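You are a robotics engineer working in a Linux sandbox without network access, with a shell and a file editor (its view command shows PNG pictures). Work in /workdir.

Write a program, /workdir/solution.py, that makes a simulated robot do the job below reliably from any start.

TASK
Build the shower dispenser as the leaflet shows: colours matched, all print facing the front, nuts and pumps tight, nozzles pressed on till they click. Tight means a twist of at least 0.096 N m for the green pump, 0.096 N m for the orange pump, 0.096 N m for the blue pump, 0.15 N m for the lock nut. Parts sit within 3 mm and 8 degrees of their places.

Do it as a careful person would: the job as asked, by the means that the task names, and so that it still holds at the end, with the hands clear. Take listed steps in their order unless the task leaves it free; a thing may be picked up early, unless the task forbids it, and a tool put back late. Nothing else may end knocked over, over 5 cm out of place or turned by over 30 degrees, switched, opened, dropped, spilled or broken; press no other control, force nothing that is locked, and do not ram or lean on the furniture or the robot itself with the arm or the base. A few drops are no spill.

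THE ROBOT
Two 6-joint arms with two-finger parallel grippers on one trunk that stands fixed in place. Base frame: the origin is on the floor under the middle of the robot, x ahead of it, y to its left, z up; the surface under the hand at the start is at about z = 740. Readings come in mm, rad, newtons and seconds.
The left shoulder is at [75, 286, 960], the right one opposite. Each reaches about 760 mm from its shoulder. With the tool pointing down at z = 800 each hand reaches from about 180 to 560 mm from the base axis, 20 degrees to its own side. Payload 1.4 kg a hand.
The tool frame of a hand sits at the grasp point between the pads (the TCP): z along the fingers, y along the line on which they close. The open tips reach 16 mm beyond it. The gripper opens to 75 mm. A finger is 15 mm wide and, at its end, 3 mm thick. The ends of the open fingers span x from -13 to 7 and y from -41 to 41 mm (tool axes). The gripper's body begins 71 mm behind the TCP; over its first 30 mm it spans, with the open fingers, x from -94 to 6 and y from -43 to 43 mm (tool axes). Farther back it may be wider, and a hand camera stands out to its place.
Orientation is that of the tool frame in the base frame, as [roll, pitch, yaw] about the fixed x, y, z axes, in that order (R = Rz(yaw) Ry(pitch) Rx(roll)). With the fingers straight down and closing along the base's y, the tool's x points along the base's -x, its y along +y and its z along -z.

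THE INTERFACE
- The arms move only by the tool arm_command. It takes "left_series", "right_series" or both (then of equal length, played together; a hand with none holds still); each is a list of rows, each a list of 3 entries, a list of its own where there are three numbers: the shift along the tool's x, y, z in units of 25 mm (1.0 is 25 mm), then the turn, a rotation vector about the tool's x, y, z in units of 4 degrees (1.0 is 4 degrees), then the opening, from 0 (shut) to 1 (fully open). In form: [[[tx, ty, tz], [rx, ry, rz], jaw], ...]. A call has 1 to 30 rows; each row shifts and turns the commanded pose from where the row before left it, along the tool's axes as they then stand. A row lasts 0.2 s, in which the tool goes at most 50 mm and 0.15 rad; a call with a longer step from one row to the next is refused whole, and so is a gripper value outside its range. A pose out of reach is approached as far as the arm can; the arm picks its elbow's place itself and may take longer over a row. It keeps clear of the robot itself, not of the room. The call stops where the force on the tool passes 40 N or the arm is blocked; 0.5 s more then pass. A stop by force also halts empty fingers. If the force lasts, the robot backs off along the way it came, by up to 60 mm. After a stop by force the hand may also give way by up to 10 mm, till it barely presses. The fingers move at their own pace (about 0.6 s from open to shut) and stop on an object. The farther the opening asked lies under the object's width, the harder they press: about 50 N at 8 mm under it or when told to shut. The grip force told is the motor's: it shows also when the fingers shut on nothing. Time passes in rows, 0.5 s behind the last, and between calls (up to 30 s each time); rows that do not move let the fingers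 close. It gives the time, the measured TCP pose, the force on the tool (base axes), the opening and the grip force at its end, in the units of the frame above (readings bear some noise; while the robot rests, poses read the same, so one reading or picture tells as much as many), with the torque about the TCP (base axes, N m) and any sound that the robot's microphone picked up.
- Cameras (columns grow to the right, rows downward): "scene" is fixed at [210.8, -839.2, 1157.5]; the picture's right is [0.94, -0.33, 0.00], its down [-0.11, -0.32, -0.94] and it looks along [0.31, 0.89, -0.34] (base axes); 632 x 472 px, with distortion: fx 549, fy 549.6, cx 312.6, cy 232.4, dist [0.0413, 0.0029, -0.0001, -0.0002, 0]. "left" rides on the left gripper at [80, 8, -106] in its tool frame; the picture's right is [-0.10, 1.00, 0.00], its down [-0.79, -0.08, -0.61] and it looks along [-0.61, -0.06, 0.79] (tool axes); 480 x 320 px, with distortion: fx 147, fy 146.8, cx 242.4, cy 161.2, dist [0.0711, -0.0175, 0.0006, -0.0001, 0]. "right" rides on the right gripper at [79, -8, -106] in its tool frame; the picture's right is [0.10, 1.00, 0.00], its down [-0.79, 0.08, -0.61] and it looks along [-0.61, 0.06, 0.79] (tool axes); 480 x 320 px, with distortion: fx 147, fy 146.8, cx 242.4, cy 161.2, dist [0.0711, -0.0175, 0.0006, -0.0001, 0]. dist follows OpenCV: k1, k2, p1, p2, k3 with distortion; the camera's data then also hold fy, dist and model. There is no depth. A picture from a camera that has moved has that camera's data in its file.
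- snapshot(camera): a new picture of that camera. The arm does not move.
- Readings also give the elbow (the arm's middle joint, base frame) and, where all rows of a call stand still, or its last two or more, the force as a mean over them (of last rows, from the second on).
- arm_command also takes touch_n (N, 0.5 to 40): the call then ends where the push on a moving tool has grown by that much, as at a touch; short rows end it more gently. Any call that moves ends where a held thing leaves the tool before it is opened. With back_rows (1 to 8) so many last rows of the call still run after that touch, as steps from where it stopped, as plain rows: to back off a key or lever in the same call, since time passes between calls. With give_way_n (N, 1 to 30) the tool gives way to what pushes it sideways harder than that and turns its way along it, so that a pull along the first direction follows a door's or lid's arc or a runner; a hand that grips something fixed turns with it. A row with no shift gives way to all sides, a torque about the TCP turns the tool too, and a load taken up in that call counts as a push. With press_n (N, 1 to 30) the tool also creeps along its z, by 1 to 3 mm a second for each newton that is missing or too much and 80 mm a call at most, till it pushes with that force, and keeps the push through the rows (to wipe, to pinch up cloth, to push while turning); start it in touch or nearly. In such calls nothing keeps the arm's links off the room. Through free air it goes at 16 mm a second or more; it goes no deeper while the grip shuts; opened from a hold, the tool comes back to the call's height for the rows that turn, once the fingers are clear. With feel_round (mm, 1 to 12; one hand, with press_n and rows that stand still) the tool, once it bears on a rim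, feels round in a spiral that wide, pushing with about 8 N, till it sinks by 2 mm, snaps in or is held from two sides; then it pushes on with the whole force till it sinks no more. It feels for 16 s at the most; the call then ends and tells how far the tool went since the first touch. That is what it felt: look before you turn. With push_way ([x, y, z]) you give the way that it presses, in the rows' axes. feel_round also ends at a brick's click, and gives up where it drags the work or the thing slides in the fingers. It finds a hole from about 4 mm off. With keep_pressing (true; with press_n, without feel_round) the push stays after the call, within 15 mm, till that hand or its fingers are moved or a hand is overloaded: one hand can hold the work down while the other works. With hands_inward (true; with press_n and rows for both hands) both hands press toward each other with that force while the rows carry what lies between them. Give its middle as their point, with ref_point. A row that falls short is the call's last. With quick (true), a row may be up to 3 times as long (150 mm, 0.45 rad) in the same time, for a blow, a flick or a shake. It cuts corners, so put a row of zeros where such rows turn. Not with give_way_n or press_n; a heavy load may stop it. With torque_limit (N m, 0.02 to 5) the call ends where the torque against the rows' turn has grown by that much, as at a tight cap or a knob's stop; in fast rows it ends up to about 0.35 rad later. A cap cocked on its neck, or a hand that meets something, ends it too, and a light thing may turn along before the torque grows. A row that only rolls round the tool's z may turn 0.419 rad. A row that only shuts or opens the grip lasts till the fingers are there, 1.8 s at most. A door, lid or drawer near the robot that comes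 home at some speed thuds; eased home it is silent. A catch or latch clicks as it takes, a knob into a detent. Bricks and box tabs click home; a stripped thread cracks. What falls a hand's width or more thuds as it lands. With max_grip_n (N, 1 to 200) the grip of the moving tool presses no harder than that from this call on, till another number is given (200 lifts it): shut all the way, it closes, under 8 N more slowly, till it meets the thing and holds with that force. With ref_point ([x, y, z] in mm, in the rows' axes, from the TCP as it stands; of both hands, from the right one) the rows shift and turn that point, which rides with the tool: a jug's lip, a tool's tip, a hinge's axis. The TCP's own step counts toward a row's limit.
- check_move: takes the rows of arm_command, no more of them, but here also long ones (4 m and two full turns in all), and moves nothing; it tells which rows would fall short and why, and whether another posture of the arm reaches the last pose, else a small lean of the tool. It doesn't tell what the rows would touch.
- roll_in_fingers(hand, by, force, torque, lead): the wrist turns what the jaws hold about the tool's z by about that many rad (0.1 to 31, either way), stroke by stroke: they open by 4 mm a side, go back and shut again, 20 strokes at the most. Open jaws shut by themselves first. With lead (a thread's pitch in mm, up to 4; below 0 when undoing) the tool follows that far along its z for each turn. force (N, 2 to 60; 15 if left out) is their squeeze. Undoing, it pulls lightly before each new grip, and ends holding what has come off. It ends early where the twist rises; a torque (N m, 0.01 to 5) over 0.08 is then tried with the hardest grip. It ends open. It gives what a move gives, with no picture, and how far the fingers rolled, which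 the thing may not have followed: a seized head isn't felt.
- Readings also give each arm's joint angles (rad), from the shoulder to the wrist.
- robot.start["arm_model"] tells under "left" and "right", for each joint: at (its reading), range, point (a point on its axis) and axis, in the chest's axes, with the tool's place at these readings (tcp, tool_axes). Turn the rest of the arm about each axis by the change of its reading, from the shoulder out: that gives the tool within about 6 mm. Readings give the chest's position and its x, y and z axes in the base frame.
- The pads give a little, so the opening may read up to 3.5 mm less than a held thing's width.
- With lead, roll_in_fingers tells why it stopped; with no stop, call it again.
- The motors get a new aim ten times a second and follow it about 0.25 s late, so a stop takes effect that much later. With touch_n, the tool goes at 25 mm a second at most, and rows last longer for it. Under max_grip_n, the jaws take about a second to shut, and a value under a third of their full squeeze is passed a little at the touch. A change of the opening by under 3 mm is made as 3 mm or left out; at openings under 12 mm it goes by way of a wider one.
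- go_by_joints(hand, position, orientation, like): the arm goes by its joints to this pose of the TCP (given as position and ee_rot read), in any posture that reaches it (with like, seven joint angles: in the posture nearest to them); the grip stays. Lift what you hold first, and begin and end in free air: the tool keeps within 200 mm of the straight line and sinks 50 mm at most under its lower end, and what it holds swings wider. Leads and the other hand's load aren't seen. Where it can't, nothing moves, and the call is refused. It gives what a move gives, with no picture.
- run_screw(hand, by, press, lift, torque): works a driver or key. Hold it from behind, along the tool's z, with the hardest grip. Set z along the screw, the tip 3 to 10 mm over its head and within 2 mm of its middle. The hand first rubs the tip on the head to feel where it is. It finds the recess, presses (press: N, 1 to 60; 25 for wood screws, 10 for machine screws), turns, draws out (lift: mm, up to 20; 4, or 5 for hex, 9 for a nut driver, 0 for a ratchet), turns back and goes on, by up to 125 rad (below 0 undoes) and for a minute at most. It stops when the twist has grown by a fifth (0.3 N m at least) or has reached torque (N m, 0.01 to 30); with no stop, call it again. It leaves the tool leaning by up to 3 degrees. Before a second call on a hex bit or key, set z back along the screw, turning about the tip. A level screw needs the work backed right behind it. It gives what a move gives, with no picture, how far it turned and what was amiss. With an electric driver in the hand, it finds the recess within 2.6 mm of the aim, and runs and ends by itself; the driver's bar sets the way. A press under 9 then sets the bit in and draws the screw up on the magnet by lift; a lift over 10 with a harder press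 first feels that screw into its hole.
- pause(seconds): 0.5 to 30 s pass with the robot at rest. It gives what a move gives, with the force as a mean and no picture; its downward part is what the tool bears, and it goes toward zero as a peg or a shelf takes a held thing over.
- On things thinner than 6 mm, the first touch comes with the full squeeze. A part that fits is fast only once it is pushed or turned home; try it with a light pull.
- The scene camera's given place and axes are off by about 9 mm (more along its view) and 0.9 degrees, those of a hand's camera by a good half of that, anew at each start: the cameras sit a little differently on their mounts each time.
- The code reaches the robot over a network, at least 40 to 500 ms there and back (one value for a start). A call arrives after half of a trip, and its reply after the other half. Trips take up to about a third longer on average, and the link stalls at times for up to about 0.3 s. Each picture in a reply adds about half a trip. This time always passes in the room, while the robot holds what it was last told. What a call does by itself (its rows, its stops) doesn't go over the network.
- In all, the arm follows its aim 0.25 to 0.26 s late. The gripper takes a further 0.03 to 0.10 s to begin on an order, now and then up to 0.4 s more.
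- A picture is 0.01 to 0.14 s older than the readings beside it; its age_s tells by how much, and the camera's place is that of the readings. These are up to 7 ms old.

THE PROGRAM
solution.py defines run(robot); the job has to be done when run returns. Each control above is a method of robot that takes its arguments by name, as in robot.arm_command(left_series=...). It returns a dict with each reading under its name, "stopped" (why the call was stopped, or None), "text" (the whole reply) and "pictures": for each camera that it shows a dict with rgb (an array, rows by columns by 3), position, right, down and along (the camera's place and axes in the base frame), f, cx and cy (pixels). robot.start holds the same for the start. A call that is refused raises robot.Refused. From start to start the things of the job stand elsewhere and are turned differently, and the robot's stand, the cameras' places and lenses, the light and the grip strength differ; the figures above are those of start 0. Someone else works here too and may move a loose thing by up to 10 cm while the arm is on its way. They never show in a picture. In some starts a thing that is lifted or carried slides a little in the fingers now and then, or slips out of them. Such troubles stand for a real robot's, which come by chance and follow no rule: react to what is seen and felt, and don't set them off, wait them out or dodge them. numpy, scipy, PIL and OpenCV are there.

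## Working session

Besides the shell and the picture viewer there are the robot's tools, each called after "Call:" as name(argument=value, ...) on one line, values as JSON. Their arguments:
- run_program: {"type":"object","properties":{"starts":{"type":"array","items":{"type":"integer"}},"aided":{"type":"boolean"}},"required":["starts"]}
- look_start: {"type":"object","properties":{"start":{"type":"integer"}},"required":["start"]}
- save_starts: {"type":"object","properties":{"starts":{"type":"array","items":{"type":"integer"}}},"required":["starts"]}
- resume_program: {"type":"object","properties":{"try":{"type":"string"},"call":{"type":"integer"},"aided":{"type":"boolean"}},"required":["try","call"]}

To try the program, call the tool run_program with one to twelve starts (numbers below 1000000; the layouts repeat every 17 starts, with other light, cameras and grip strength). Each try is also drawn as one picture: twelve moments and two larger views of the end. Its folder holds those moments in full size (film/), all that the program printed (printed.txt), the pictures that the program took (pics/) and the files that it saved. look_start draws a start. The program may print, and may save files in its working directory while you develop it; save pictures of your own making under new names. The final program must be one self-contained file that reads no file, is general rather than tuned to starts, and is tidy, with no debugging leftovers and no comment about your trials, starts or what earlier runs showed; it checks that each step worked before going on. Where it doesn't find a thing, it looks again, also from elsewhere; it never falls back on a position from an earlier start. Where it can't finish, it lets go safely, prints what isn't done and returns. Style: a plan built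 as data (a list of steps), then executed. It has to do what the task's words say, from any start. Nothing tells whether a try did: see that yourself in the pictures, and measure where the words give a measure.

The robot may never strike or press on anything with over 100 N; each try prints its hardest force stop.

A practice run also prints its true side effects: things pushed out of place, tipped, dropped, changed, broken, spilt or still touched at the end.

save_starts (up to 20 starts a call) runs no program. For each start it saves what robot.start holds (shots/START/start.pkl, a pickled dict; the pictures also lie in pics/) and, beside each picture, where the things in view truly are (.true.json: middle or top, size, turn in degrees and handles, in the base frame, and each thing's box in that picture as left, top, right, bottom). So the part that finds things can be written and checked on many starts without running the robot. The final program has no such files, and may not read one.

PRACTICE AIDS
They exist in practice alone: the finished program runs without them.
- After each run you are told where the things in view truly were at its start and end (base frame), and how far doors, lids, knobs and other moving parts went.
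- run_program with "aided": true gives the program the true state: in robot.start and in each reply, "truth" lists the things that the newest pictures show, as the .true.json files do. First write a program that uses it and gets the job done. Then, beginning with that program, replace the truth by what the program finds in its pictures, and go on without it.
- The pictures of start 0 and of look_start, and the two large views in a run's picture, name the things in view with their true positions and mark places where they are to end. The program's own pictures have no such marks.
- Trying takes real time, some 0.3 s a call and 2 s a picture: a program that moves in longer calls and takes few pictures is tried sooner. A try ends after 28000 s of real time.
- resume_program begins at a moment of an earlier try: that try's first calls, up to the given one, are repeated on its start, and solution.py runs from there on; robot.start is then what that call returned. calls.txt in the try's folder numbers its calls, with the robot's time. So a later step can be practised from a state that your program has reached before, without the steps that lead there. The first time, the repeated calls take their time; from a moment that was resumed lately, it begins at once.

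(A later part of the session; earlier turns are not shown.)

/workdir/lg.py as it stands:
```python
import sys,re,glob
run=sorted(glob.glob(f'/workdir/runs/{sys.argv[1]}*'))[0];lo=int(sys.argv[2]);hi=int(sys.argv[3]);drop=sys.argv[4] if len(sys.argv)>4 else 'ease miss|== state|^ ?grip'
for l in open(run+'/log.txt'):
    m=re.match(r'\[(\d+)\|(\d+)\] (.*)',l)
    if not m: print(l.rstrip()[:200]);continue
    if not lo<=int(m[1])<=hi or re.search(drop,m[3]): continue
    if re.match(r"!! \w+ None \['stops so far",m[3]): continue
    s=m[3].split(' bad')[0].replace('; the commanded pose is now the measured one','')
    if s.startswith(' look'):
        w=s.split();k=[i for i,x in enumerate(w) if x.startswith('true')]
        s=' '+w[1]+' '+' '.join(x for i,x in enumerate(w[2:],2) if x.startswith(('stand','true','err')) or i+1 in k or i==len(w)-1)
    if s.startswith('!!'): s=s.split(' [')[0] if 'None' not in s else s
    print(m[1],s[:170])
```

Call:
run_program(starts=[1088,1089,1091,1093,1094,1096,1097,1100,1101,1102,1103,1104], aided=false)

```text
start 1088: the program ran to its end; ended at 1532 s after 639 calls; force stops 0; side effects: none; picture: runs/036_start1088/film.png
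truly, at the start (base frame, mm): dispenser stand middle [494.0, -27.0, 806.0], turned 118.0 degrees; green flask middle [272.0, 368.0, 805.0], turned -168.0 degrees; green nameplate middle [400.0, 155.0, 758.0], turned -90.0 degrees; orange flask middle [558.0, 228.0, 805.0], turned 85.0 degrees; orange nameplate middle [400.0, 305.0, 758.0], turned -90.0 degrees; blue flask middle [300.0, 276.0, 805.0], turned 62.0 degrees; blue nameplate middle [400.0, 230.0, 758.0], turned -90.0 degrees; lock bar middle [325.0, -50.0, 753.0], turned -90.0 degrees; green pump middle [555.0, -375.0, 817.0], turned -90.0 degrees; green nozzle middle [463.0, -318.0, 749.0], turned -90.0 degrees; orange pump middle [555.0, -265.0, 817.0], turned -90.0 degrees; orange nozzle middle [473.0, -382.0, 749.0], turned -128.0 degrees; blue pump middle [555.0, -320.0, 817.0], turned -90.0 degrees; blue nozzle middle [485.0, -191.0, 749.0], turned 54.0 degrees; lock nut middle [354.0, -227.0, 748.0], turned -84.0 degrees; lock nut middle [405.0, -246.0, 748.0], turned -120.0 degrees
truly, at the end (base frame, mm): dispenser stand middle [463.0, -56.0, 806.0], turned -93.0 degrees; green flask middle [474.0, 5.0, 811.0], turned -94.0 degrees; green nameplate middle [434.0, 7.0, 760.0], turned -93.0 degrees; orange flask middle [471.0, -57.0, 811.0], turned -94.0 degrees; orange nameplate middle [430.0, -54.0, 760.0], turned -94.0 degrees; blue flask middle [467.0, -119.0, 811.0], turned -94.0 degrees; blue nameplate middle [426.0, -116.0, 760.0], turned -94.0 degrees; lock bar middle [470.0, -57.0, 856.0], turned -93.0 degrees; green pump middle [474.0, 5.0, 831.0], turned -40.0 degrees; green nozzle middle [462.0, 5.0, 898.0], turned -92.0 degrees; orange pump middle [471.0, -57.0, 831.0],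 turned -64.0 degrees; orange nozzle middle [459.0, -57.0, 897.0], turned -92.0 degrees; blue pump middle [467.0, -119.0, 831.0], turned -69.0 degrees; blue nozzle middle [455.0, -118.0, 897.0], turned -93.0 degrees; lock nut middle [477.0, 49.0, 867.0], turned -62.0 degrees; lock nut middle [464.0, -163.0, 867.0], turned -85.0 degrees
first nut, attempt 1: the arm was stopped: stopped in row 16 (left hand): the held thing left the tool; the commanded pose is now the measured one
second nut, attempt 1: the arm was stopped: stopped in row 11 (right hand): the held thing left the tool; the commanded pose is now the measured one
left []

start 1089: the program ran to its end; ended at 1455 s after 587 calls; force stops 1, the hardest at 40 N; side effects: none; picture: runs/036_start1089/film.png
truly, at the start (base frame, mm): dispenser stand middle [417.0, -165.0, 806.0], turned -76.0 degrees; green flask middle [554.0, -209.0, 805.0], turned 7.0 degrees; green nameplate middle [350.0, 55.0, 758.0], turned -90.0 degrees; orange flask middle [240.0, 94.0, 805.0], turned 19.0 degrees; orange nameplate middle [350.0, 205.0, 758.0], turned -90.0 degrees; blue flask middle [527.0, 4.0, 805.0], turned -170.0 degrees; blue nameplate middle [350.0, 130.0, 758.0], turned -90.0 degrees; lock bar middle [275.0, -150.0, 753.0], turned -90.0 degrees; green pump middle [505.0, -475.0, 817.0], turned -90.0 degrees; green nozzle middle [304.0, -366.0, 749.0], turned -94.0 degrees; orange pump middle [505.0, -365.0, 817.0], turned -90.0 degrees; orange nozzle middle [387.0, -435.0, 749.0], turned -98.0 degrees; blue pump middle [505.0, -420.0, 817.0], turned -90.0 degrees; blue nozzle middle [384.0, -343.0, 749.0], turned -86.0 degrees; lock nut middle [283.0, -305.0, 748.0], turned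 -117.0 degrees; lock nut middle [230.0, -377.0, 748.0], turned -113.0 degrees
truly, at the end (base frame, mm): dispenser stand middle [416.0, -165.0, 806.0], turned -75.0 degrees; green flask middle [408.0, -103.0, 811.0], turned -75.0 degrees; green nameplate middle [369.0, -113.0, 760.0], turned -75.0 degrees; orange flask middle [424.0, -163.0, 811.0], turned -77.0 degrees; orange nameplate middle [384.0, -173.0, 760.0], turned -75.0 degrees; blue flask middle [440.0, -223.0, 811.0], turned -77.0 degrees; blue nameplate middle [400.0, -233.0, 760.0], turned -76.0 degrees; lock bar middle [423.0, -163.0, 856.0], turned -75.0 degrees; green pump middle [287.0, -281.0, 755.0], turned -89.0 degrees; green nozzle middle [304.0, -366.0, 749.0], turned -94.0 degrees; orange pump middle [424.0, -163.0, 831.0], turned -60.0 degrees; orange nozzle middle [387.0, -435.0, 749.0], turned -98.0 degrees; blue pump middle [440.0, -223.0, 831.0], turned -60.0 degrees; blue nozzle middle [384.0, -343.0, 749.0], turned -86.0 degrees; lock nut middle [397.0, -60.0, 867.0], turned -164.0 degrees; lock nut middle [451.0, -265.0, 867.0], turned -51.0 degrees
orange nameplate, attempt 1: the arm was stopped: stopped in row 13 (right hand): the force on the tool passed its limit at 40 N (the readings are from after the stop); the commanded pose is now the measured one
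green pump, attempt 1: the green pump did not go in
green pump, attempt 2: no grasp takes the green pump to its place
green pump, attempt 3: no grasp takes the green pump to its place
orange pump, attempt 1: the arm was stopped: stopped in row 21 (right hand): the held thing left the tool; the commanded pose is now the measured one
green pump, attempt 4: no grasp takes the green pump to its place
green pump, attempt 5: no grasp takes the green pump to its place
green pump, attempt 6: no grasp takes the green pump to its place
green pump, attempt 7: no grasp takes the green pump to its place
green pump, attempt 8: no grasp takes the green pump to its place
green pump, attempt 9: no grasp takes the green pump to its place
green pump, attempt 10: no grasp takes the green pump to its place
left ['green pump', 'green nozzle', 'orange nozzle', 'blue nozzle']

start 1091: the program ran to its end; ended at 1348 s after 627 calls; force stops 0; side effects: none; picture: runs/036_start1091/film.png
truly, at the start (base frame, mm): dispenser stand middle [512.0, -106.0, 806.0], turned 97.0 degrees; green flask middle [528.0, 136.0, 805.0], turned 19.0 degrees; green nameplate middle [400.0, 105.0, 758.0], turned -90.0 degrees; orange flask middle [331.0, 280.0, 805.0], turned 97.0 degrees; orange nameplate middle [400.0, 255.0, 758.0], turned -90.0 degrees; blue flask middle [291.0, 171.0, 805.0], turned -113.0 degrees; blue nameplate middle [400.0, 180.0, 758.0], turned -90.0 degrees; lock bar middle [325.0, -100.0, 753.0], turned -90.0 degrees; green pump middle [555.0, -425.0, 817.0], turned -90.0 degrees; green nozzle middle [347.0, -353.0, 749.0], turned -112.0 degrees; orange pump middle [555.0, -315.0, 817.0], turned -90.0 degrees; orange nozzle middle [350.0, -452.0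, 749.0], turned 31.0 degrees; blue pump middle [555.0, -370.0, 817.0], turned -90.0 degrees; blue nozzle middle [483.0, -331.0, 749.0], turned -85.0 degrees; lock nut middle [413.0, -217.0, 748.0], turned 179.0 degrees; lock nut middle [275.0, -351.0, 748.0], turned -118.0 degrees
truly, at the end (base frame, mm): dispenser stand middle [460.0, -114.0, 806.0], turned -93.0 degrees; green flask middle [472.0, -52.0, 811.0], turned -93.0 degrees; green nameplate middle [431.0, -51.0, 760.0], turned -93.0 degrees; orange flask middle [468.0, -114.0, 811.0], turned -94.0 degrees; orange nameplate middle [426.0, -113.0, 760.0], turned -93.0 degrees; blue flask middle [464.0, -177.0, 811.0], turned -93.0 degrees; blue nameplate middle [423.0, -175.0, 760.0], turned -93.0 degrees; lock bar middle [468.0, -114.0, 856.0], turned -93.0 degrees; green pump middle [472.0, -52.0, 831.0], turned -50.0 degrees; green nozzle middle [460.0, -52.0, 897.0], turned -92.0 degrees; orange pump middle [468.0, -114.0, 831.0], turned -51.0 degrees; orange nozzle middle [456.0, -114.0, 898.0], turned -93.0 degrees; blue pump middle [464.0, -177.0, 831.0], turned -73.0 degrees; blue nozzle middle [453.0, -177.0, 898.0], turned -91.0 degrees; lock nut middle [462.0, -221.0, 867.0], turned 166.0 degrees; lock nut middle [474.0, -9.0, 867.0], turned -14.0 degrees
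blue nameplate, attempt 1: the arm was stopped: stopped in row 1 (right hand): the held thing left the tool; the commanded pose is now the measured one
left []

start 1093: the program ran to its end; ended at 1445 s after 552 calls; force stops 0; side effects: none; picture: runs/036_start1093/film.png
truly, at the start (base frame, mm): dispenser stand middle [534.0, -89.0, 806.0], turned 177.0 degrees; green flask middle [270.0, 159.0, 805.0], turned -9.0 degrees; green nameplate middle [400.0, 155.0, 758.0], turned -90.0 degrees; orange flask middle [605.0, 214.0, 805.0], turned -17.0 degrees; orange nameplate middle [400.0, 305.0, 758.0], turned -90.0 degrees; blue flask middle [351.0, 400.0, 805.0], turned -31.0 degrees; blue nameplate middle [400.0, 230.0, 758.0], turned -90.0 degrees; lock bar middle [325.0, -50.0, 753.0], turned -90.0 degrees; green pump middle [555.0, -375.0, 817.0], turned -90.0 degrees; green nozzle middle [463.0, -325.0, 749.0], turned -109.0 degrees; orange pump middle [555.0, -265.0, 817.0], turned -90.0 degrees; orange nozzle middle [387.0, -380.0, 749.0], turned -105.0 degrees; blue pump middle [555.0, -320.0, 817.0], turned -90.0 degrees; blue nozzle middle [339.0, -210.0, 749.0], turned -105.0 degrees; lock nut middle [409.0, -227.0, 748.0], turned -84.0 degrees; lock nut middle [472.0, -215.0, 748.0], turned 133.0 degrees
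truly, at the end (base frame, mm): dispenser stand middle [448.0, -38.0, 806.0], turned -91.0 degrees; green flask middle [458.0, 24.0, 811.0], turned -92.0 degrees; green nameplate middle [417.0, 25.0, 760.0], turned -91.0 degrees; orange flask middle [457.0, -38.0, 811.0], turned -92.0 degrees; orange nameplate middle [415.0, -36.0, 760.0], turned -91.0 degrees; blue flask middle [455.0, -100.0, 811.0], turned -92.0 degrees; blue nameplate middle [414.0, -99.0, 760.0], turned -91.0 degrees; lock bar middle [456.0, -37.0, 856.0], turned -91.0 degrees; green pump middle [458.0, 24.0, 831.0], turned -35.0 degrees; green nozzle middle [446.0, 25.0, 898.0], turned -92.0 degrees; orange pump middle [457.0, -38.0, 831.0], turned -61.0 degrees; orange nozzle middle [445.0, -37.0, 897.0], turned -92.0 degrees; blue pump middle [455.0, -100.0, 831.0], turned -60.0 degrees; blue nozzle middle [444.0, -99.0, 897.0], turned -91.0 degrees; lock nut middle [454.0, -144.0, 867.0], turned -88.0 degrees; lock nut middle [459.0, 68.0, 867.0], turned -170.0 degrees
left []

start 1094: the program ran to its end; ended at 1348 s after 640 calls; force stops 0; side effects: none; picture: runs/036_start1094/film.png
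truly, at the start (base frame, mm): dispenser stand middle [546.0, -35.0, 806.0], turned 114.0 degrees; green flask middle [659.0, 268.0, 805.0], turned 167.0 degrees; green nameplate middle [400.0, 155.0, 758.0], turned -90.0 degrees; orange flask middle [570.0, 260.0, 805.0], turned -120.0 degrees; orange nameplate middle [400.0, 305.0, 758.0], turned -90.0 degrees; blue flask middle [479.0, 219.0, 805.0], turned 95.0 degrees; blue nameplate middle [400.0, 230.0, 758.0], turned -90.0 degrees; lock bar middle [328.0, -49.0, 753.0], turned -89.0 degrees; green pump middle [555.0, -375.0, 817.0], turned -90.0 degrees; green nozzle middle [437.0, -213.0, 749.0], turned -80.0 degrees; orange pump middle [555.0, -265.0, 817.0], turned -90.0 degrees; orange nozzle middle [478.0, -304.0, 749.0], turned -75.0 degrees; blue pump middle [555.0, -320.0, 817.0], turned -90.0 degrees; blue nozzle middle [460.0, -260.0, 749.0], turned -90.0 degrees; lock nut middle [399.0, -167.0, 748.0], turned -10.0 degrees; lock nut middle [351.0, -251.0, 748.0], turned -78.0 degrees
truly, at the end (base frame, mm): dispenser stand middle [485.0, -30.0, 806.0], turned -89.0 degrees; green flask middle [492.0, 32.0, 811.0], turned -90.0 degrees; green nameplate middle [451.0, 31.0, 760.0], turned -89.0 degrees; orange flask middle [493.0, -30.0, 811.0], turned -90.0 degrees; orange nameplate middle [452.0, -31.0, 760.0], turned -89.0 degrees; blue flask middle [494.0, -92.0, 811.0], turned -90.0 degrees; blue nameplate middle [452.0, -93.0, 760.0], turned -89.0 degrees; lock bar middle [492.0, -29.0, 856.0], turned -89.0 degrees; green pump middle [492.0, 32.0, 831.0], turned -49.0 degrees; green nozzle middle [480.0, 33.0, 898.0], turned -90.0 degrees; orange pump middle [493.0, -30.0, 831.0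], turned -66.0 degrees; orange nozzle middle [481.0, -30.0, 897.0], turned -88.0 degrees; blue pump middle [494.0, -92.0, 831.0], turned -70.0 degrees; blue nozzle middle [482.0, -93.0, 897.0], turned -87.0 degrees; lock nut middle [491.0, 76.0, 867.0], turned 13.0 degrees; lock nut middle [494.0, -136.0, 867.0], turned -114.0 degrees
left []

start 1096: the program ran to its end; ended at 1515 s after 686 calls; force stops 0; side effects: none; picture: runs/036_start1096/film.png
truly, at the start (base frame, mm): dispenser stand middle [574.0, 77.0, 806.0], turned 62.0 degrees; green flask middle [750.0, 353.0, 805.0], turned 162.0 degrees; green nameplate middle [450.0, 255.0, 758.0], turned -90.0 degrees; orange flask middle [333.0, 388.0, 805.0], turned -90.0 degrees; orange nameplate middle [450.0, 405.0, 758.0], turned -90.0 degrees; blue flask middle [594.0, 324.0, 805.0], turned 173.0 degrees; blue nameplate middle [450.0, 330.0, 758.0], turned -90.0 degrees; lock bar middle [375.0, 50.0, 753.0], turned -90.0 degrees; green pump middle [605.0, -275.0, 817.0], turned -90.0 degrees; green nozzle middle [450.0, -206.0, 749.0], turned -20.0 degrees; orange pump middle [605.0, -165.0, 817.0], turned -90.0 degrees; orange nozzle middle [511.0, -282.0, 749.0], turned -94.0 degrees; blue pump middle [605.0, -220.0, 817.0], turned -90.0 degrees; blue nozzle middle [438.0, -102.0, 749.0], turned -86.0 degrees; lock nut middle [447.0, -42.0, 748.0], turned -59.0 degrees; lock nut middle [338.0, -185.0, 748.0], turned -2.0 degrees
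truly, at the end (base frame, mm): dispenser stand middle [486.0, 64.0, 806.0], turned -89.0 degrees; green flask middle [493.0, 126.0, 811.0], turned -90.0 degrees; green nameplate middle [452.0, 126.0, 760.0], turned -89.0 degrees; orange flask middle [494.0, 64.0, 811.0], turned -90.0 degrees; orange nameplate middle [453.0, 63.0, 760.0], turned -89.0 degrees; blue flask middle [495.0, 2.0, 811.0], turned -89.0 degrees; blue nameplate middle [454.0, 2.0, 760.0], turned -88.0 degrees; lock bar middle [494.0, 64.0, 856.0], turned -88.0 degrees; green pump middle [493.0, 126.0, 831.0], turned -49.0 degrees; green nozzle middle [481.0, 126.0, 898.0], turned -89.0 degrees; orange pump middle [494.0, 64.0, 831.0], turned -50.0 degrees; orange nozzle middle [482.0, 64.0, 898.0], turned -89.0 degrees; blue pump middle [495.0, 2.0, 831.0], turned -57.0 degrees; blue nozzle middle [484.0, 2.0, 897.0], turned -88.0 degrees; lock nut middle [491.0, 170.0, 867.0], turned -102.0 degrees; lock nut middle [496.0, -42.0, 867.0], turned 2.0 degrees
left []

start 1097: the program ran to its end; ended at 1397 s after 654 calls; force stops 0; side effects: none; picture: runs/036_start1097/film.png
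truly, at the start (base frame, mm): dispenser stand middle [453.0, 64.0, 806.0], turned 14.0 degrees; green flask middle [448.0, 256.0, 805.0], turned -45.0 degrees; green nameplate middle [350.0, 255.0, 758.0], turned -90.0 degrees; orange flask middle [358.0, 512.0, 805.0], turned 177.0 degrees; orange nameplate middle [350.0, 405.0, 758.0], turned -90.0 degrees; blue flask middle [505.0, 461.0, 805.0], turned 103.0 degrees; blue nameplate middle [350.0, 330.0, 758.0], turned -90.0 degrees; lock bar middle [275.0, 50.0, 753.0], turned -90.0 degrees; green pump middle [505.0, -275.0, 817.0], turned -90.0 degrees; green nozzle middle [338.0, -246.0, 749.0], turned -103.0 degrees; orange pump middle [505.0, -165.0, 817.0], turned -90.0 degrees; orange nozzle middle [404.0, -293.0, 749.0], turned -126.0 degrees; blue pump middle [505.0, -220.0, 817.0], turned -90.0 degrees; blue nozzle middle [526.0, -49.0, 749.0], turned -12.0 degrees; lock nut middle [374.0, -91.0, 748.0], turned -105.0 degrees; lock nut middle [360.0, -155.0, 748.0], turned -123.0 degrees
truly, at the end (base frame, mm): dispenser stand middle [451.0, 72.0, 806.0], turned -88.0 degrees; green flask middle [457.0, 134.0, 811.0], turned -89.0 degrees; green nameplate middle [416.0, 133.0, 760.0], turned -88.0 degrees; orange flask middle [459.0, 72.0, 811.0], turned -89.0 degrees; orange nameplate middle [418.0, 70.0, 760.0], turned -88.0 degrees; blue flask middle [462.0, 11.0, 811.0], turned -89.0 degrees; blue nameplate middle [420.0, 8.0, 760.0], turned -88.0 degrees; lock bar middle [458.0, 72.0, 856.0], turned -88.0 degrees; green pump middle [457.0, 134.0, 831.0], turned -45.0 degrees; green nozzle middle [446.0, 133.0, 898.0], turned -86.0 degrees; orange pump middle [459.0, 72.0, 831.0], turned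 -65.0 degrees; orange nozzle middle [448.0, 71.0, 898.0], turned -87.0 degrees; blue pump middle [462.0, 11.0, 831.0], turned -66.0 degrees; blue nozzle middle [450.0, 10.0, 897.0], turned -88.0 degrees; lock nut middle [456.0, 178.0, 867.0], turned -70.0 degrees; lock nut middle [463.0, -34.0, 867.0], turned -158.0 degrees
left []

start 1100: the program ran to its end; ended at 1385 s after 621 calls; force stops 0; side effects: none; picture: runs/036_start1100/film.png
truly, at the start (base frame, mm): dispenser stand middle [579.0, -64.0, 806.0], turned -162.0 degrees; green flask middle [591.0, 248.0, 805.0], turned -73.0 degrees; green nameplate middle [450.0, 155.0, 758.0], turned -90.0 degrees; orange flask middle [371.0, 211.0, 805.0], turned 8.0 degrees; orange nameplate middle [450.0, 305.0, 758.0], turned -90.0 degrees; blue flask middle [361.0, 119.0, 805.0], turned 134.0 degrees; blue nameplate middle [450.0, 230.0, 758.0], turned -90.0 degrees; lock bar middle [375.0, -50.0, 753.0], turned -90.0 degrees; green pump middle [605.0, -375.0, 817.0], turned -90.0 degrees; green nozzle middle [426.0, -310.0, 749.0], turned -114.0 degrees; orange pump middle [605.0, -265.0, 817.0], turned -90.0 degrees; orange nozzle middle [516.0, -341.0, 749.0], turned -117.0 degrees; blue pump middle [605.0, -320.0, 817.0], turned -90.0 degrees; blue nozzle middle [498.0, -280.0, 749.0], turned -107.0 degrees; lock nut middle [473.0, -215.0, 748.0], turned -160.0 degrees; lock nut middle [441.0, -373.0, 748.0], turned -103.0 degrees
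truly, at the end (base frame, mm): dispenser stand middle [485.0, -47.0, 806.0], turned -90.0 degrees; green flask middle [493.0, 15.0, 811.0], turned -91.0 degrees; green nameplate middle [452.0, 15.0, 760.0], turned -90.0 degrees; orange flask middle [493.0, -47.0, 811.0], turned -91.0 degrees; orange nameplate middle [452.0, -47.0, 760.0], turned -91.0 degrees; blue flask middle [493.0, -109.0, 811.0], turned -91.0 degrees; blue nameplate middle [452.0, -109.0, 760.0], turned -90.0 degrees; lock bar middle [493.0, -48.0, 856.0], turned -90.0 degrees; green pump middle [493.0, 15.0, 831.0], turned -44.0 degrees; green nozzle middle [481.0, 15.0, 898.0], turned -90.0 degrees; orange pump middle [493.0, -47.0, 831.0], turned -65.0 degrees; orange nozzle middle [481.0, -47.0, 897.0], turned -90.0 degrees; blue pump middle [493.0, -109.0, 831.0], turned -55.0 degrees; blue nozzle middle [481.0, -109.0, 897.0], turned -89.0 degrees; lock nut middle [493.0, 59.0, 867.0], turned 163.0 degrees; lock nut middle [492.0, -153.0, 867.0], turned -50.0 degrees
left []

start 1101: the program ran to its end; ended at 1595 s after 689 calls; force stops 1, the hardest at 40 N; side effects: none; picture: runs/036_start1101/film.png
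truly, at the start (base frame, mm): dispenser stand middle [469.0, -44.0, 806.0], turned 90.0 degrees; green flask middle [404.0, 150.0, 805.0], turned -48.0 degrees; green nameplate middle [300.0, 105.0, 758.0], turned -90.0 degrees; orange flask middle [232.0, 195.0, 805.0], turned 136.0 degrees; orange nameplate middle [300.0, 255.0, 758.0], turned -90.0 degrees; blue flask middle [335.0, -192.0, 805.0], turned -111.0 degrees; blue nameplate middle [300.0, 180.0, 758.0], turned -90.0 degrees; lock bar middle [225.0, -100.0, 753.0], turned -90.0 degrees; green pump middle [455.0, -425.0, 817.0], turned -90.0 degrees; green nozzle middle [345.0, -365.0, 749.0], turned -62.0 degrees; orange pump middle [455.0, -315.0, 817.0], turned -90.0 degrees; orange nozzle middle [256.0, -459.0, 749.0], turned -94.0 degrees; blue pump middle [455.0, -370.0, 817.0], turned -90.0 degrees; blue nozzle middle [394.0, -259.0, 749.0], turned -57.0 degrees; lock nut middle [292.0, -312.0, 748.0], turned 132.0 degrees; lock nut middle [229.0, -271.0, 748.0], turned -122.0 degrees
truly, at the end (base frame, mm): dispenser stand middle [464.0, -34.0, 806.0], turned -89.0 degrees; green flask middle [471.0, 28.0, 811.0], turned -90.0 degrees; green nameplate middle [430.0, 27.0, 760.0], turned -89.0 degrees; orange flask middle [472.0, -34.0, 811.0], turned -90.0 degrees; orange nameplate middle [431.0, -35.0, 760.0], turned -89.0 degrees; blue flask middle [472.0, -96.0, 811.0], turned -90.0 degrees; blue nameplate middle [431.0, -96.0, 760.0], turned -89.0 degrees; lock bar middle [471.0, -33.0, 856.0], turned -89.0 degrees; green pump middle [471.0, 28.0, 831.0], turned -21.0 degrees; green nozzle middle [459.0, 28.0, 897.0], turned -89.0 degrees; orange pump middle [472.0, -34.0, 831.0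], turned -62.0 degrees; orange nozzle middle [460.0, -34.0, 898.0], turned -89.0 degrees; blue pump middle [472.0, -96.0, 831.0], turned -46.0 degrees; blue nozzle middle [461.0, -97.0, 899.0], turned -88.0 degrees; lock nut middle [473.0, -140.0, 867.0], turned 161.0 degrees; lock nut middle [470.0, 72.0, 867.0], turned -94.0 degrees
stand, attempt 1: the stand slipped out of the fingers
green nozzle, attempt 1: the green nozzle did not click
blue nozzle, attempt 1: the arm was stopped: stopped in row 5 (right hand): the force on the tool passed its limit at 40 N (the readings are from after the stop); the commanded pose is now the measured one
left []

start 1102: the program ran to its end; ended at 1226 s after 499 calls; force stops 0; side effects: none; picture: runs/036_start1102/film.png
truly, at the start (base frame, mm): dispenser stand middle [489.0, 62.0, 806.0], turned 171.0 degrees; green flask middle [491.0, 192.0, 805.0], turned -152.0 degrees; green nameplate middle [350.0, 255.0, 758.0], turned -90.0 degrees; orange flask middle [519.0, 277.0, 805.0], turned 13.0 degrees; orange nameplate middle [350.0, 405.0, 758.0], turned -90.0 degrees; blue flask middle [235.0, 422.0, 805.0], turned 31.0 degrees; blue nameplate middle [350.0, 330.0, 758.0], turned -90.0 degrees; lock bar middle [275.0, 50.0, 753.0], turned -90.0 degrees; green pump middle [505.0, -275.0, 817.0], turned -90.0 degrees; green nozzle middle [334.0, -195.0, 749.0], turned -177.0 degrees; orange pump middle [505.0, -165.0, 817.0], turned -90.0 degrees; orange nozzle middle [383.0, -262.0, 749.0], turned -71.0 degrees; blue pump middle [505.0, -220.0, 817.0], turned -90.0 degrees; blue nozzle middle [350.0, -124.0, 749.0], turned -76.0 degrees; lock nut middle [445.0, -40.0, 748.0], turned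 -39.0 degrees; lock nut middle [246.0, -104.0, 748.0], turned -97.0 degrees
truly, at the end (base frame, mm): dispenser stand middle [445.0, 42.0, 806.0], turned -92.0 degrees; green flask middle [455.0, 103.0, 811.0], turned -92.0 degrees; green nameplate middle [414.0, 106.0, 760.0], turned -92.0 degrees; orange flask middle [453.0, 41.0, 811.0], turned -92.0 degrees; orange nameplate middle [412.0, 43.0, 760.0], turned -92.0 degrees; blue flask middle [452.0, -21.0, 811.0], turned -91.0 degrees; blue nameplate middle [410.0, -19.0, 760.0], turned -92.0 degrees; lock bar middle [452.0, 42.0, 856.0], turned -92.0 degrees; green pump middle [505.0, -275.0, 817.0], turned -90.0 degrees; green nozzle middle [334.0, -195.0, 749.0], turned -177.0 degrees; orange pump middle [505.0, -165.0, 817.0], turned -90.0 degrees; orange nozzle middle [383.0, -262.0, 749.0], turned -71.0 degrees; blue pump middle [505.0, -220.0, 817.0], turned -90.0 degrees; blue nozzle middle [350.0, -124.0, 749.0], turned -76.0 degrees; lock nut middle [485.0, -95.0, 748.0], turned -53.0 degrees; lock nut middle [456.0, 148.0, 867.0], turned -45.0 degrees
stand, attempt 1: the fingers did not close on the second nut
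green nameplate, attempt 1: the green nameplate did not go all the way down
bar, attempt 1: the bar did not go all the way down
second nut, attempt 1: no grasp takes the second nut to its place
second nut, attempt 2: no grasp takes the second nut to its place
second nut, attempt 3: no grasp takes the second nut to its place
second nut, attempt 4: no grasp takes the second nut to its place
second nut, attempt 5: no grasp takes the second nut to its place
second nut, attempt 6: no grasp takes the second nut to its place
second nut, attempt 7: no grasp takes the second nut to its place
second nut, attempt 8: no grasp takes the second nut to its place
second nut, attempt 9: no grasp takes the second nut to its place
second nut, attempt 10: no grasp takes the second nut to its place
left ['second nut', 'green pump', 'orange pump', 'blue pump', 'green nozzle', 'orange nozzle', 'blue nozzle']

start 1103: the program ran to its end; ended at 2032 s after 811 calls; force stops 0; side effects: none; picture: runs/036_start1103/film.png
truly, at the start (base frame, mm): dispenser stand middle [503.0, -16.0, 806.0], turned -87.0 degrees; green flask middle [277.0, 215.0, 782.0], turned 146.0 degrees; green nameplate middle [300.0, 83.0, 758.0], turned -90.0 degrees; orange flask middle [373.0, 123.0, 805.0], turned 75.0 degrees; orange nameplate middle [302.0, 254.0, 758.0], turned -90.0 degrees; blue flask middle [354.0, -172.0, 805.0], turned 13.0 degrees; blue nameplate middle [302.0, 154.0, 758.0], turned -90.0 degrees; lock bar middle [225.0, -100.0, 753.0], turned -90.0 degrees; green pump middle [455.0, -425.0, 817.0], turned -90.0 degrees; green nozzle middle [346.0, -382.0, 749.0], turned -71.0 degrees; orange pump middle [455.0, -315.0, 817.0], turned -90.0 degrees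; orange nozzle middle [280.0, -465.0, 749.0], turned -106.0 degrees; blue pump middle [455.0, -370.0, 817.0], turned -90.0 degrees; blue nozzle middle [319.0, -238.0, 749.0], turned -63.0 degrees; lock nut middle [283.0, -286.0, 748.0], turned -98.0 degrees; lock nut middle [244.0, -416.0, 748.0], turned 82.0 degrees
truly, at the end (base frame, mm): dispenser stand middle [465.0, -43.0, 806.0], turned -89.0 degrees; green flask middle [472.0, 19.0, 811.0], turned -89.0 degrees; green nameplate middle [432.0, 19.0, 760.0], turned -89.0 degrees; orange flask middle [473.0, -43.0, 811.0], turned -89.0 degrees; orange nameplate middle [433.0, -44.0, 760.0], turned -89.0 degrees; blue flask middle [475.0, -104.0, 811.0], turned -90.0 degrees; blue nameplate middle [434.0, -105.0, 760.0], turned -89.0 degrees; lock bar middle [473.0, -43.0, 856.0], turned -89.0 degrees; green pump middle [472.0, 19.0, 831.0], turned -42.0 degrees; green nozzle middle [460.0, 18.0, 897.0], turned -88.0 degrees; orange pump middle [473.0, -43.0, 831.0], turned -64.0 degrees; orange nozzle middle [462.0, -43.0, 898.0], turned -89.0 degrees; blue pump middle [475.0, -104.0, 831.0], turned -48.0 degrees; blue nozzle middle [463.0, -105.0, 897.0], turned -89.0 degrees; lock nut middle [472.0, 63.0, 867.0], turned -140.0 degrees; lock nut middle [475.0, -149.0, 867.0], turned 163.0 degrees
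green flask, attempt 1: the fingers did not close on the green flask
blue nameplate, attempt 1: no grasp takes the blue nameplate to its place
blue nameplate, attempt 2: the blue nameplate slipped out of the fingers
blue nameplate, attempt 3: the blue nameplate slipped out of the fingers
bar, attempt 1: the fingers did not get round the bar
first nut, attempt 1: the arm was stopped: stopped in row 16 (left hand): the held thing left the tool; the commanded pose is now the measured one
orange nozzle, attempt 1: the fingers did not get round the orange nozzle
left []

start 1104: the program ran to its end; ended at 1409 s after 628 calls; force stops 0; side effects: none; picture: runs/036_start1104/film.png
truly, at the start (base frame, mm): dispenser stand middle [371.0, -42.0, 806.0], turned -93.0 degrees; green flask middle [240.0, 227.0, 805.0], turned -165.0 degrees; green nameplate middle [350.0, 155.0, 758.0], turned -90.0 degrees; orange flask middle [549.0, 60.0, 805.0], turned 164.0 degrees; orange nameplate middle [350.0, 305.0, 758.0], turned -90.0 degrees; blue flask middle [452.0, 330.0, 805.0], turned -28.0 degrees; blue nameplate middle [350.0, 230.0, 758.0], turned -90.0 degrees; lock bar middle [275.0, -50.0, 753.0], turned -90.0 degrees; green pump middle [505.0, -375.0, 817.0], turned -90.0 degrees; green nozzle middle [438.0, -222.0, 749.0], turned -97.0 degrees; orange pump middle [505.0, -265.0, 817.0], turned -90.0 degrees; orange nozzle middle [314.0, -314.0, 749.0], turned -55.0 degrees; blue pump middle [505.0, -320.0, 817.0], turned -90.0 degrees; blue nozzle middle [522.0, -179.0, 749.0], turned 88.0 degrees; lock nut middle [236.0, -226.0, 748.0], turned -110.0 degrees; lock nut middle [319.0, -231.0, 748.0], turned -125.0 degrees
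truly, at the end (base frame, mm): dispenser stand middle [407.0, -41.0, 806.0], turned -90.0 degrees; green flask middle [415.0, 20.0, 811.0], turned -91.0 degrees; green nameplate middle [373.0, 20.0, 760.0], turned -90.0 degrees; orange flask middle [415.0, -41.0, 811.0], turned -91.0 degrees; orange nameplate middle [373.0, -41.0, 760.0], turned -90.0 degrees; blue flask middle [414.0, -103.0, 811.0], turned -91.0 degrees; blue nameplate middle [373.0, -103.0, 760.0], turned -89.0 degrees; lock bar middle [414.0, -40.0, 856.0], turned -90.0 degrees; green pump middle [415.0, 20.0, 831.0], turned -32.0 degrees; green nozzle middle [403.0, 20.0, 897.0], turned -89.0 degrees; orange pump middle [415.0, -41.0, 831.0], turned -65.0 degrees; orange nozzle middle [403.0, -41.0, 897.0], turned -89.0 degrees; blue pump middle [414.0, -103.0, 831.0], turned -57.0 degrees; blue nozzle middle [403.0, -104.0, 899.0], turned -88.0 degrees; lock nut middle [415.0, 65.0, 867.0], turned -149.0 degrees; lock nut middle [414.0, -147.0, 867.0], turned -156.0 degrees
green nozzle, attempt 1: the fingers did not close on the green nozzle
green nozzle, attempt 2: the fingers did not get round the green nozzle
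left []
```

```bash
cd /workdir; ls -d runs/036*; python3 lg.py 036_start1089 380 600 | cut -c1-210 | head -120
```

```text
runs/036_start1088
runs/036_start1089
runs/036_start1091
runs/036_start1093
runs/036_start1094
runs/036_start1096
runs/036_start1097
runs/036_start1100
runs/036_start1101
runs/036_start1102
runs/036_start1103
runs/036_start1104
380  r 
380  found [288.7,-281,755.9] tilt 90 yaw 166 [0] 
380 TROUBLE green pump no grasp takes the green pump to its place ['attempt', 'screw_on', 'bring', 'fetch', 'next_carry']
380 STEP orange pump
380  rebase 0 3
383 take orange pump right [506.7,-363.3,750.3] head -2 pitch 30 w 31.8
385  r opum:.72
389  r opum:.85
391  r stand:.65 opum:.85
391 insert orange pump
393  r stand:.77 opum:.85
395  r stand:.80 opum:.84
397  r stand:.73 opum:.87
397  feel_in True [0,0,0] -5.1
397 insert orange pump
399  r stand:.80 opum:.81
401  r stand:.81 opum:.87
401  feel_in True [0,0,0] -5.0
401 insert orange pump
403  r stand:.83 opum:.82
405  r stand:.83 opum:.85
407  r stand:.80 opum:.85
409  r stand:.87 opum:.76
409  feel_in True [0,0,0] -6.2
412  winding right 0 -142.5 232.5
414  r stand:.63 bnam:-1.00
417  stroke 232 twist -0.034 lag 0.04 tq 0.05 open 31.0 pad [-0.9,-0.5,6.3]
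418  stroke 232 twist -0.039 lag 0.05 tq 0.03 open 30.8 pad [-0.8,0.1,3.5]
419  stroke 232 twist -0.005 lag 0.11 tq 0.04 open 31.0 pad [-0.5,0.1,2.5]
420 !! arm_command stopped in row 21 (right hand): the held thing left the tool
420 TROUBLE orange pump the arm was stopped: stopped in row 21 (right hand): the held thing left the tool ['attempt', 'screw_on', 'screw_down', 'stroke', 'stroke', 'send', 'c
420 STEP orange pump
420  rebase 0 26
424  winding right 0 -142.5 232.5
426  r stand:.59 bnam:-1.00
430  stroke 232 twist 0.214 lag 0.30 tq 0.29 open 31.2 pad [-1.4,0.1,4]
431  stroke 45 twist 0.292 lag 0.40 tq 0.34 open 31.0 pad [-1.1,0.4,4.5]
435  r stand:.90 bnam:.81
435 STEP blue pump
435 take blue pump right [507.1,-418.3,750.3] head -16 pitch 30 w 31.8
437  r bpum:.83
442  r bpum:.66
444  r stand:.62 bpum:.83
444 insert blue pump
446  r stand:.74 bpum:.85
448  r stand:.70 bpum:.82
450  r stand:.68 bpum:.84
452  r stand:.65 bpum:.86
452  feel_in True [0,0,0] -5.1
452 insert blue pump
454  r stand:.77 bpum:.68
456  r stand:.78 bpum:.74
458  r stand:.77 bpum:.73
460  grope 25 at [-0.8,-7.5,43.8] miss [-0.8,-7.5,-4.7] [-1.3,-0.2,0]
461  r stand:.79 bpum:.54
461  feel_in True [0,0,0] -6.2
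461 insert blue pump
463  r stand:.79 bpum:.62
465  r stand:.77 bpum:.58
465  feel_in True [0,0,0] -3.1
468  winding right 0 -157.5 225.0
470  r stand:.76 bpum:.94
474  stroke 225 twist -0.009 lag 0.09 tq 0.05 open 30.9 pad [-0,0.1,6]
475  stroke 225 twist -0.013 lag 0.08 tq 0.05 open 30.8 pad [-0.6,0.9,3.7]
476  stroke 225 twist 0.011 lag 0.13 tq 0.05 open 31.1 pad [-0.3,1,4.2]
477  stroke 225 twist 0.291 lag 0.41 tq 0.33 open 31.1 pad [-4.2,0.7,3.5]
478  stroke 45 twist 0.254 lag 0.38 tq 0.29 open 31.0 pad [-1.8,1.4,4.4]
482  r stand:.81 bpum:.92
482 STEP green pump
482 search green pump [288.7,-281,755.9]
484  r 
486  r 
488  r 
490  r 
492  r 
494  r 
494  found [288.9,-281,756.3] tilt 88 yaw 166 [0] 
494 TROUBLE green pump no grasp takes the green pump to its place ['attempt', 'screw_on', 'bring', 'fetch', 'next_carry']
494 STEP green pump
494  rebase 0 4
497 search green pump [288.9,-281,756.3]
499  r 
501  r 
503  r 
505  r 
507  r 
509  r 
509  found [288.8,-280.5,756] tilt 90 yaw 166 [0] 
509 TROUBLE green pump no grasp takes the green pump to its place ['attempt', 'screw_on', 'bring', 'fetch', 'next_carry']
509 STEP green pump
509  rebase 0 2
512 search green pump [288.8,-280.5,756]
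514  r 
516  r 
518  r 
520  r 
522  r 
524  r 
524  found [288.4,-280.7,756.1] tilt 90 yaw 166 [0] 
524 TROUBLE green pump no grasp takes the green pump to its place ['attempt', 'screw_on', 'bring', 'fetch', 'next_carry']
524 STEP green pump
524  rebase 0 2
527 search green pump [288.4,-280.7,756.1]
529  r 
531  r 
533  r 
535  r 
537  r 
539  r 
539  found [288.2,-280.8,756] tilt 90 yaw 165 [0] 
539 TROUBLE green pump no grasp takes the green pump to its place ['attempt', 'screw_on', 'bring', 'fetch', 'next_carry']
539 STEP green pump
539  rebase 0 2
542 search green pump [288.2,-280.8,756]
544  r 
546  r 
548  r 
550  r 
552  r 
554  r 
```

```bash
cd /workdir; python3 lg.py 036_start1102 25 75 | cut -c1-200 | head -60; echo ...; python3 lg.py 036_start1102 340 420 | cut -c1-200 | head -50
```

```text
25  r 
27  r 
29  r 
31  r 
33  r 
33 unknown []
33 STEP stand
33 take second nut right [443.1,-40.7,740] head 37 pitch 10 w 21.4
35  r snut:.67
38 TROUBLE stand the fingers did not close on the second nut ['attempt', 'slide_stand', 'put_aside', 'fetch', 'take', 'take', 'close_on']
38 STEP stand
38  rebase 1 1
42 take green flask left [489.1,191.1,740.1] head -16 pitch 25 w 22.9
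45  l gfla:.81
50  l gfla:.76
50 set_down green flask [420,247.8,740] -150 0
52  l gfla:.79
57  l gfla:.79
57 slide [485.6,60.7,170.9] -> [426,42,270]
57  hold left 30 of 30 to [426,42] -90
59  l stand:.76
67  l stand:.00
67 search stand [440.1,27,803.4]
69  l 
71  l 
73  l 
73  found [442,41.3,805.5] tilt 0 yaw 0 [0] 
73  slid est [442.1,41.3] -91 true
73 STEP green flask
73 take green flask left [421.9,246.7,740.3] head -45 pitch 25 w 22.9
75  l gfla:.84
...
340  stroke 232 twist -0.069 lag -0.02 tq 0.04 open 20.7 pad [-0.8,1.4,4.1]
341  stroke 232 twist 0.327 lag 0.40 tq 0.41 open 20.7 pad [-0.1,0.8,4.1]
342  stroke 45 twist 0.413 lag 0.54 tq 0.45 open 20.5 pad [-3.5,3.1,5]
346  l stand:.97 bnam:-1.00
346 STEP second nut
346 search second nut [441.8,-42,748]
348  l 
350  l 
352  l 
354  l 
356  l 
359  r 
359  found [483.7,-96.1,749] tilt 31 yaw 54 [1.1,0] 
359 TROUBLE second nut no grasp takes the second nut to its place ['attempt', 'screw_on', 'bring', 'fetch', 'next_carry']
359 STEP second nut
359  rebase 4 8
362 search second nut [483.7,-96.1,749]
364  r 
366  r 
368  r 
370  r 
372  r 
374  r 
374  found [481.7,-96.9,748] tilt 0 yaw -129 [1.7,0] 
374 TROUBLE second nut no grasp takes the second nut to its place ['attempt', 'screw_on', 'bring', 'fetch', 'next_carry']
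374 STEP second nut
374  rebase 0 6
377 search second nut [481.7,-96.9,748]
379  r 
381  r 
383  r 
385  r 
387  r 
389  r 
389  found [482.9,-97.5,748] tilt 0 yaw 75 [1.9,0] 
389 TROUBLE second nut no grasp takes the second nut to its place ['attempt', 'screw_on', 'bring', 'fetch', 'next_carry']
389 STEP second nut
389  rebase 0 5
392 search second nut [482.9,-97.5,748]
394  r 
396  r 
398  r 
400  r 
402  r 
404  r 
404  found [480.7,-96.5,748] tilt 0 yaw -134 [0.5,0] 
404 inspect second nut [0.5,0]
406  r snut:.54
406  inspected [1.3,0]
406 TROUBLE second nut no grasp takes the second nut to its place ['attempt', 'screw_on', 'bring', 'fetch', 'next_carry']
```

```bash
cd /workdir; cat lg.py; grep -n "STEP green pump" runs/036_start1089/log.txt | head -1; awk -F'[][|]' '$2>=305 && $2<=372' runs/036_start1089/log.txt | cut -c1-200 | sed -e 's/ [gob]nam:[-.0-9]*//g; s/ [fs]nut:[-.0-9]*//g' | head -90; sed -n 70,130p src/n_slide.py
```

```text
import sys,re,glob
run=sorted(glob.glob(f'/workdir/runs/{sys.argv[1]}*'))[0];lo=int(sys.argv[2]);hi=int(sys.argv[3]);drop=sys.argv[4] if len(sys.argv)>4 else 'ease miss|== state|^ ?grip'
for l in open(run+'/log.txt'):
    m=re.match(r'\[(\d+)\|(\d+)\] (.*)',l)
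    if not m: print(l.rstrip()[:200]);continue
    if not lo<=int(m[1])<=hi or re.search(drop,m[3]): continue
    if re.match(r"!! \w+ None \['stops so far",m[3]): continue
    s=m[3].split(' bad')[0].replace('; the commanded pose is now the measured one','')
    if s.startswith(' look'):
        w=s.split();k=[i for i,x in enumerate(w) if x.startswith('true')]
        s=' '+w[1]+' '+' '.join(x for i,x in enumerate(w[2:],2) if x.startswith(('stand','true','err')) or i+1 in k or i==len(w)-1)
    if s.startswith('!!'): s=s.split(' [')[0] if 'None' not in s else s
    print(m[1],s[:170])
267:[285|678] STEP green pump
[305|714]  look r stand:.73 bar:.86 gfla:.72 ofla:.76 bfla:.94 gpum:.80  bad
[305|714]  feel_in True [0,0,0] -3.7
[305|714] insert green pump
[306|717]  ease miss [23.9,13.2,39.4] [4.6e+00,-8.4e+00,-7.7e-03] lag [3.7,51.1,49.7,67.4,2.1,7.7]
[307|717]  look r stand:.94 bar:.90 gfla:.72 ofla:.91 gpum:.74  bad
[307|717]  rebase 0 51
[310|722]  ease miss [1.4,-0,2.3] [0.4,-0.3,-0.1] lag [3.4,3.6,2.5,1.9,-3.3,0.5]
[311|722]  look r stand:.79 bar:.71 gfla:.58 ofla:.62 bfla:.67 gpum:.00  bad
[312|726]  ease miss [-0.6,-0.9,-0.9] [-0.1,0.3,0] lag [4.1,1.4,0.6,-1.7,-3.9,-1.1]
[313|726]  look r stand:.75 bar:.66 gfla:.54 ofla:.59 bfla:.67 gpum:.00  bad
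[313|726]  feel_in True [0,0,0] -5.3
[313|726] insert green pump
[314|729]  ease miss [-2.7,-0.7,-3.2] [-0.5,0.3,0.3] lag [-1.9,1.7,-8.5,3.2,1.2,-3.3]
[315|729]  look r stand:.83 bar:.68 gfla:.58 ofla:.75 bfla:.63 gpum:.46  bad
[316|733]  ease miss [-0.2,0.2,-0.7] [0.1,0.1,-0] lag [-0.4,1.2,-6.4,5.1,-1.5,-0.8]
[317|733]  look r stand:.80 bar:.69 gfla:.62 ofla:.67 bfla:.62 gpum:.00  bad
[318|736]  ease miss [3.5,1.2,10.2] [0.6,-0.7,-0.2] lag [3.2,13.7,17.5,-15.2,-3.6,1.1]
[319|743]  grope 25 at [0.2,4.6,36.1] miss [0.2,4.6,5.6] [0.8,0.1,-0.4]
[320|749]  grope 25 at [-0.3,4.5,36.2] miss [-0.3,4.5,5.7] [0.9,0.1,-0.2]
[320|749]  feel_in False [0,0,0] 4.2
[322|752]  ease miss [1,-0.2,-1.2] [-0,0.3,-0.2] lag [2.1,-5.9,-0.6,2.5,-2.2,0.9]
[323|752]  look r stand:.81 bar:.68 gfla:.60 ofla:.57 bfla:.60 gpum:.00  bad
[324|756]  ease miss [2.8,2.3,9.9] [0.7,-1,-0.2] lag [-0,12.9,13,-6.9,-1.1,4.5]
[325|762]  grope 25 at [-0.7,4.6,36.3] miss [-0.7,4.6,5.8] [0.9,0.1,0.1]
[326|769]  grope 25 at [-1.7,3.7,36.3] miss [-1.7,3.7,5.8] [1,0.2,-0]
[326|769]  feel_in False [0,0,0] 4.3
[328|772]  ease miss [-0.8,0.3,-0.3] [-0,0.3,-0.1] lag [0.4,-4.8,-0.4,-1.8,-2.8,3.3]
[329|772]  look r stand:.82 bar:.71 gfla:.62 ofla:.58 bfla:.56 gpum:.00  bad
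[330|776]  ease miss [-1.5,-0.5,-0.8] [-0.2,0.3,0.3] lag [0.1,-4,-2.7,-4.7,-4,-2.4]
[331|776]  look r stand:.82 bar:.69 gfla:.54 ofla:.63 bfla:.59 gpum:.00  bad
[332|779]  ease miss [0.5,1.2,0.9] [-0,-0,-0.1] lag [-2.4,-6.7,5,-7.1,-0.9,2.5]
[333|779]  look r stand:.81 bar:.65 gfla:.63 ofla:.60 bfla:.58 gpum:.00  bad
[334|782]  ease miss [2.7,0.7,9.8] [0.4,-1,-0.2] lag [-1.4,11.2,17.3,-18.7,3.2,3.5]
[335|789]  grope 25 at [-1.1,5.2,36.2] miss [-1.1,3.9,5.7] [1.1,0.2,0.1]
[336|796]  grope 25 at [-0.1,5.4,36.1] miss [-0.1,4.1,5.6] [1,0.2,-0]
[336|796]  feel_in False [0,1.3,0] 4.1
[338|799]  ease miss [1.9,-0.8,1.7] [0.2,-0.2,-0.1] lag [3.9,-5.4,7.6,-7,-4.2,-0.6]
[339|799]  look r stand:.81 bar:.68 gfla:.57 ofla:.66 bfla:.66 gpum:.00  bad
[340|802]  ease miss [0.3,-1.5,0.5] [0,-0.2,-0.2] lag [4.9,-0.2,-0.2,-1.8,-2,-0.7]
[341|802]  look r stand:.81 bar:.68 gfla:.64 ofla:.67 bfla:.63 gpum:.00  bad
[342|806]  ease miss [4.2,2,9.6] [0.7,-1.4,0] lag [3.9,14,13.7,-3.3,-0.8,-1.8]
[343|812]  grope 25 at [-1,4,36.2] miss [-1,5.3,5.7] [1,0.1,0]
[344|819]  grope 25 at [-1.3,3.1,36.3] miss [-1.3,4.4,5.8] [1.0e+00,3.0e-01,-1.8e-04]
[344|819]  feel_in False [-0,-1.3,-0] 4.3
[345|820] TROUBLE green pump the green pump did not go in ['attempt', 'screw_on', 'bring', 'insert', 'insert']
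[345|820] == state 345 trouble
[345|820] STEP green pump
[345|820]  rebase 0 8
[350|836]  ease miss [-0.1,0.7,0.5] [0,0.3,-0.1] lag [-2.8,-2.3,6,-8.4,1.2,4.3]
[352|838]  grip [47.6] -> 47.6 0.0
[353|840] search green pump [345,-280.6,807]
[353|840] == state 353 search
[355|842]  look r bad gfla ofla bar gnam bnam fnut
[357|847]  look r bad gfla
[359|853]  look r bad bar onam fnut
[361|864]  look r bad gfla onam bnam fnut snut
[363|867]  look r bad gnam
[365|872]  look r bad snut
[365|872]  found [288.4,-280.9,755.9] tilt 90 yaw 166 [0] 
[365|872] TROUBLE green pump no grasp takes the green pump to its place ['attempt', 'screw_on', 'bring', 'fetch', 'next_carry']
[365|872] == state 365 trouble
[365|872] STEP green pump
[365|872]  rebase 0 1
[368|882] search green pump [288.4,-280.9,755.9]
[368|882] == state 368 search
[370|885]  look r bad onam snut
[372|891]  look r bad gfla ofla bnam

    def crowding(self, clear, at_start):
        """Each loose thing in the way costs a carry; a fixed one bars it."""
        barred = (clear < np.minimum(7, at_start - 1))[..., :self.fixed].any(-1)
        cost = 2 * np.exp(-clear[..., :self.fixed] / 9).sum(-1)
        return np.where(barred, np.inf, cost + np.exp(-np.maximum(clear[..., self.fixed:] - 14, 0) / 4).sum(-1))

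    def places(self):
        """Places along the way, one for each row."""
        counts = (norm(np.diff(self.corners, axis=0) * [1, 1, 140]) / 11).round().astype(int)
        return np.vstack([self.corners[0], subdivide(self.corners[:-1], self.corners[1:], counts)[0], self.corners[-1]])


class Slider(Fitter):
    """Slides the stand, which is too heavy to lift, to where the hands can work on it."""

    def slide_stand(self, step):
        stand = self.things[step.part]
        for _ in range(14):
            loose = [thing for thing in self.map.known(stand) if thing.name.endswith(("flask", "nut", "nozzle"))]
            plan = SlidePlan(stand, [thing for thing in self.map.known() if thing.name in FIXTURES], loose)
            if plan.in_way:
                self.put_aside(plan.in_way[0], lambda spots: gaps(plan.places(), spots).min(0) > 65)
            elif len(plan.corners) > 1:
                self.slide_along(stand, plan.places())
            else:
                return
        raise Trouble("the stand did not get to its site")

    def longest_hold(self, stand, poses):
        """The arm and grasp that take the stand farthest along these poses, and how far."""
        space, choices = self.space(stand), []
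        for arm, grasp in itertools.product(self.arms, stand.kind.grasps):
            tools = poses @ grasp.pose
            costs = strain(arm, tools, HOVER)
            count = np.argmin(np.r_[np.isfinite(costs), False])
            room = space.arm_room(arm, arm.joints_for(tools[:count]), hand_skin(arm.side, 30))
            count = np.argmin(np.r_[room >= 6, False])
            if count > 1:
                choices.append((count + 8 * (count == len(poses)) - 3 * grasp.cost - 2 * costs[:count].mean(), arm, grasp, count))
        if not choices:
            raise Trouble("no grasp can slide the stand")
        return max(choices, key=lambda choice: choice[0])[1:]

    def slide_along(self, stand, places):
        """Grips the wall between two pockets and slides the stand as far along these places as that grip allows."""
        arm, grasp, count = self.longest_hold(stand, pose_at(places))
        if not self.close_on(stand, arm, grasp):
            return
        poses = pose_at(places[:count])
        tools = poses @ inverse(poses[0]) @ arm.pose
        corners = apply(poses, grid([-1, 1], [-1, 1], [0]) * [*FOOT, 0])
        forces = unit(np.diff(corners, axis=0)) * SLIDING_FORCE / 4
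        torques = np.cross(corners[1:] - apply(tools[1:], PAD)[:, None], forces) * Z / 1000
        self.ease(arm, arm.pose)
        self.drag_along(arm, arm.joints_for(tools[1:]), np.concatenate([forces, torques], -1).sum(1))
        self.let_go(arm, stand, pose_at(np.r_[stand.pose[:2, 3], yaw_of(stand.pose)]), RESTING * [0.3, 0.3, 1, 1, 1, 0.3])
        self.is_there(arm, stand)
```

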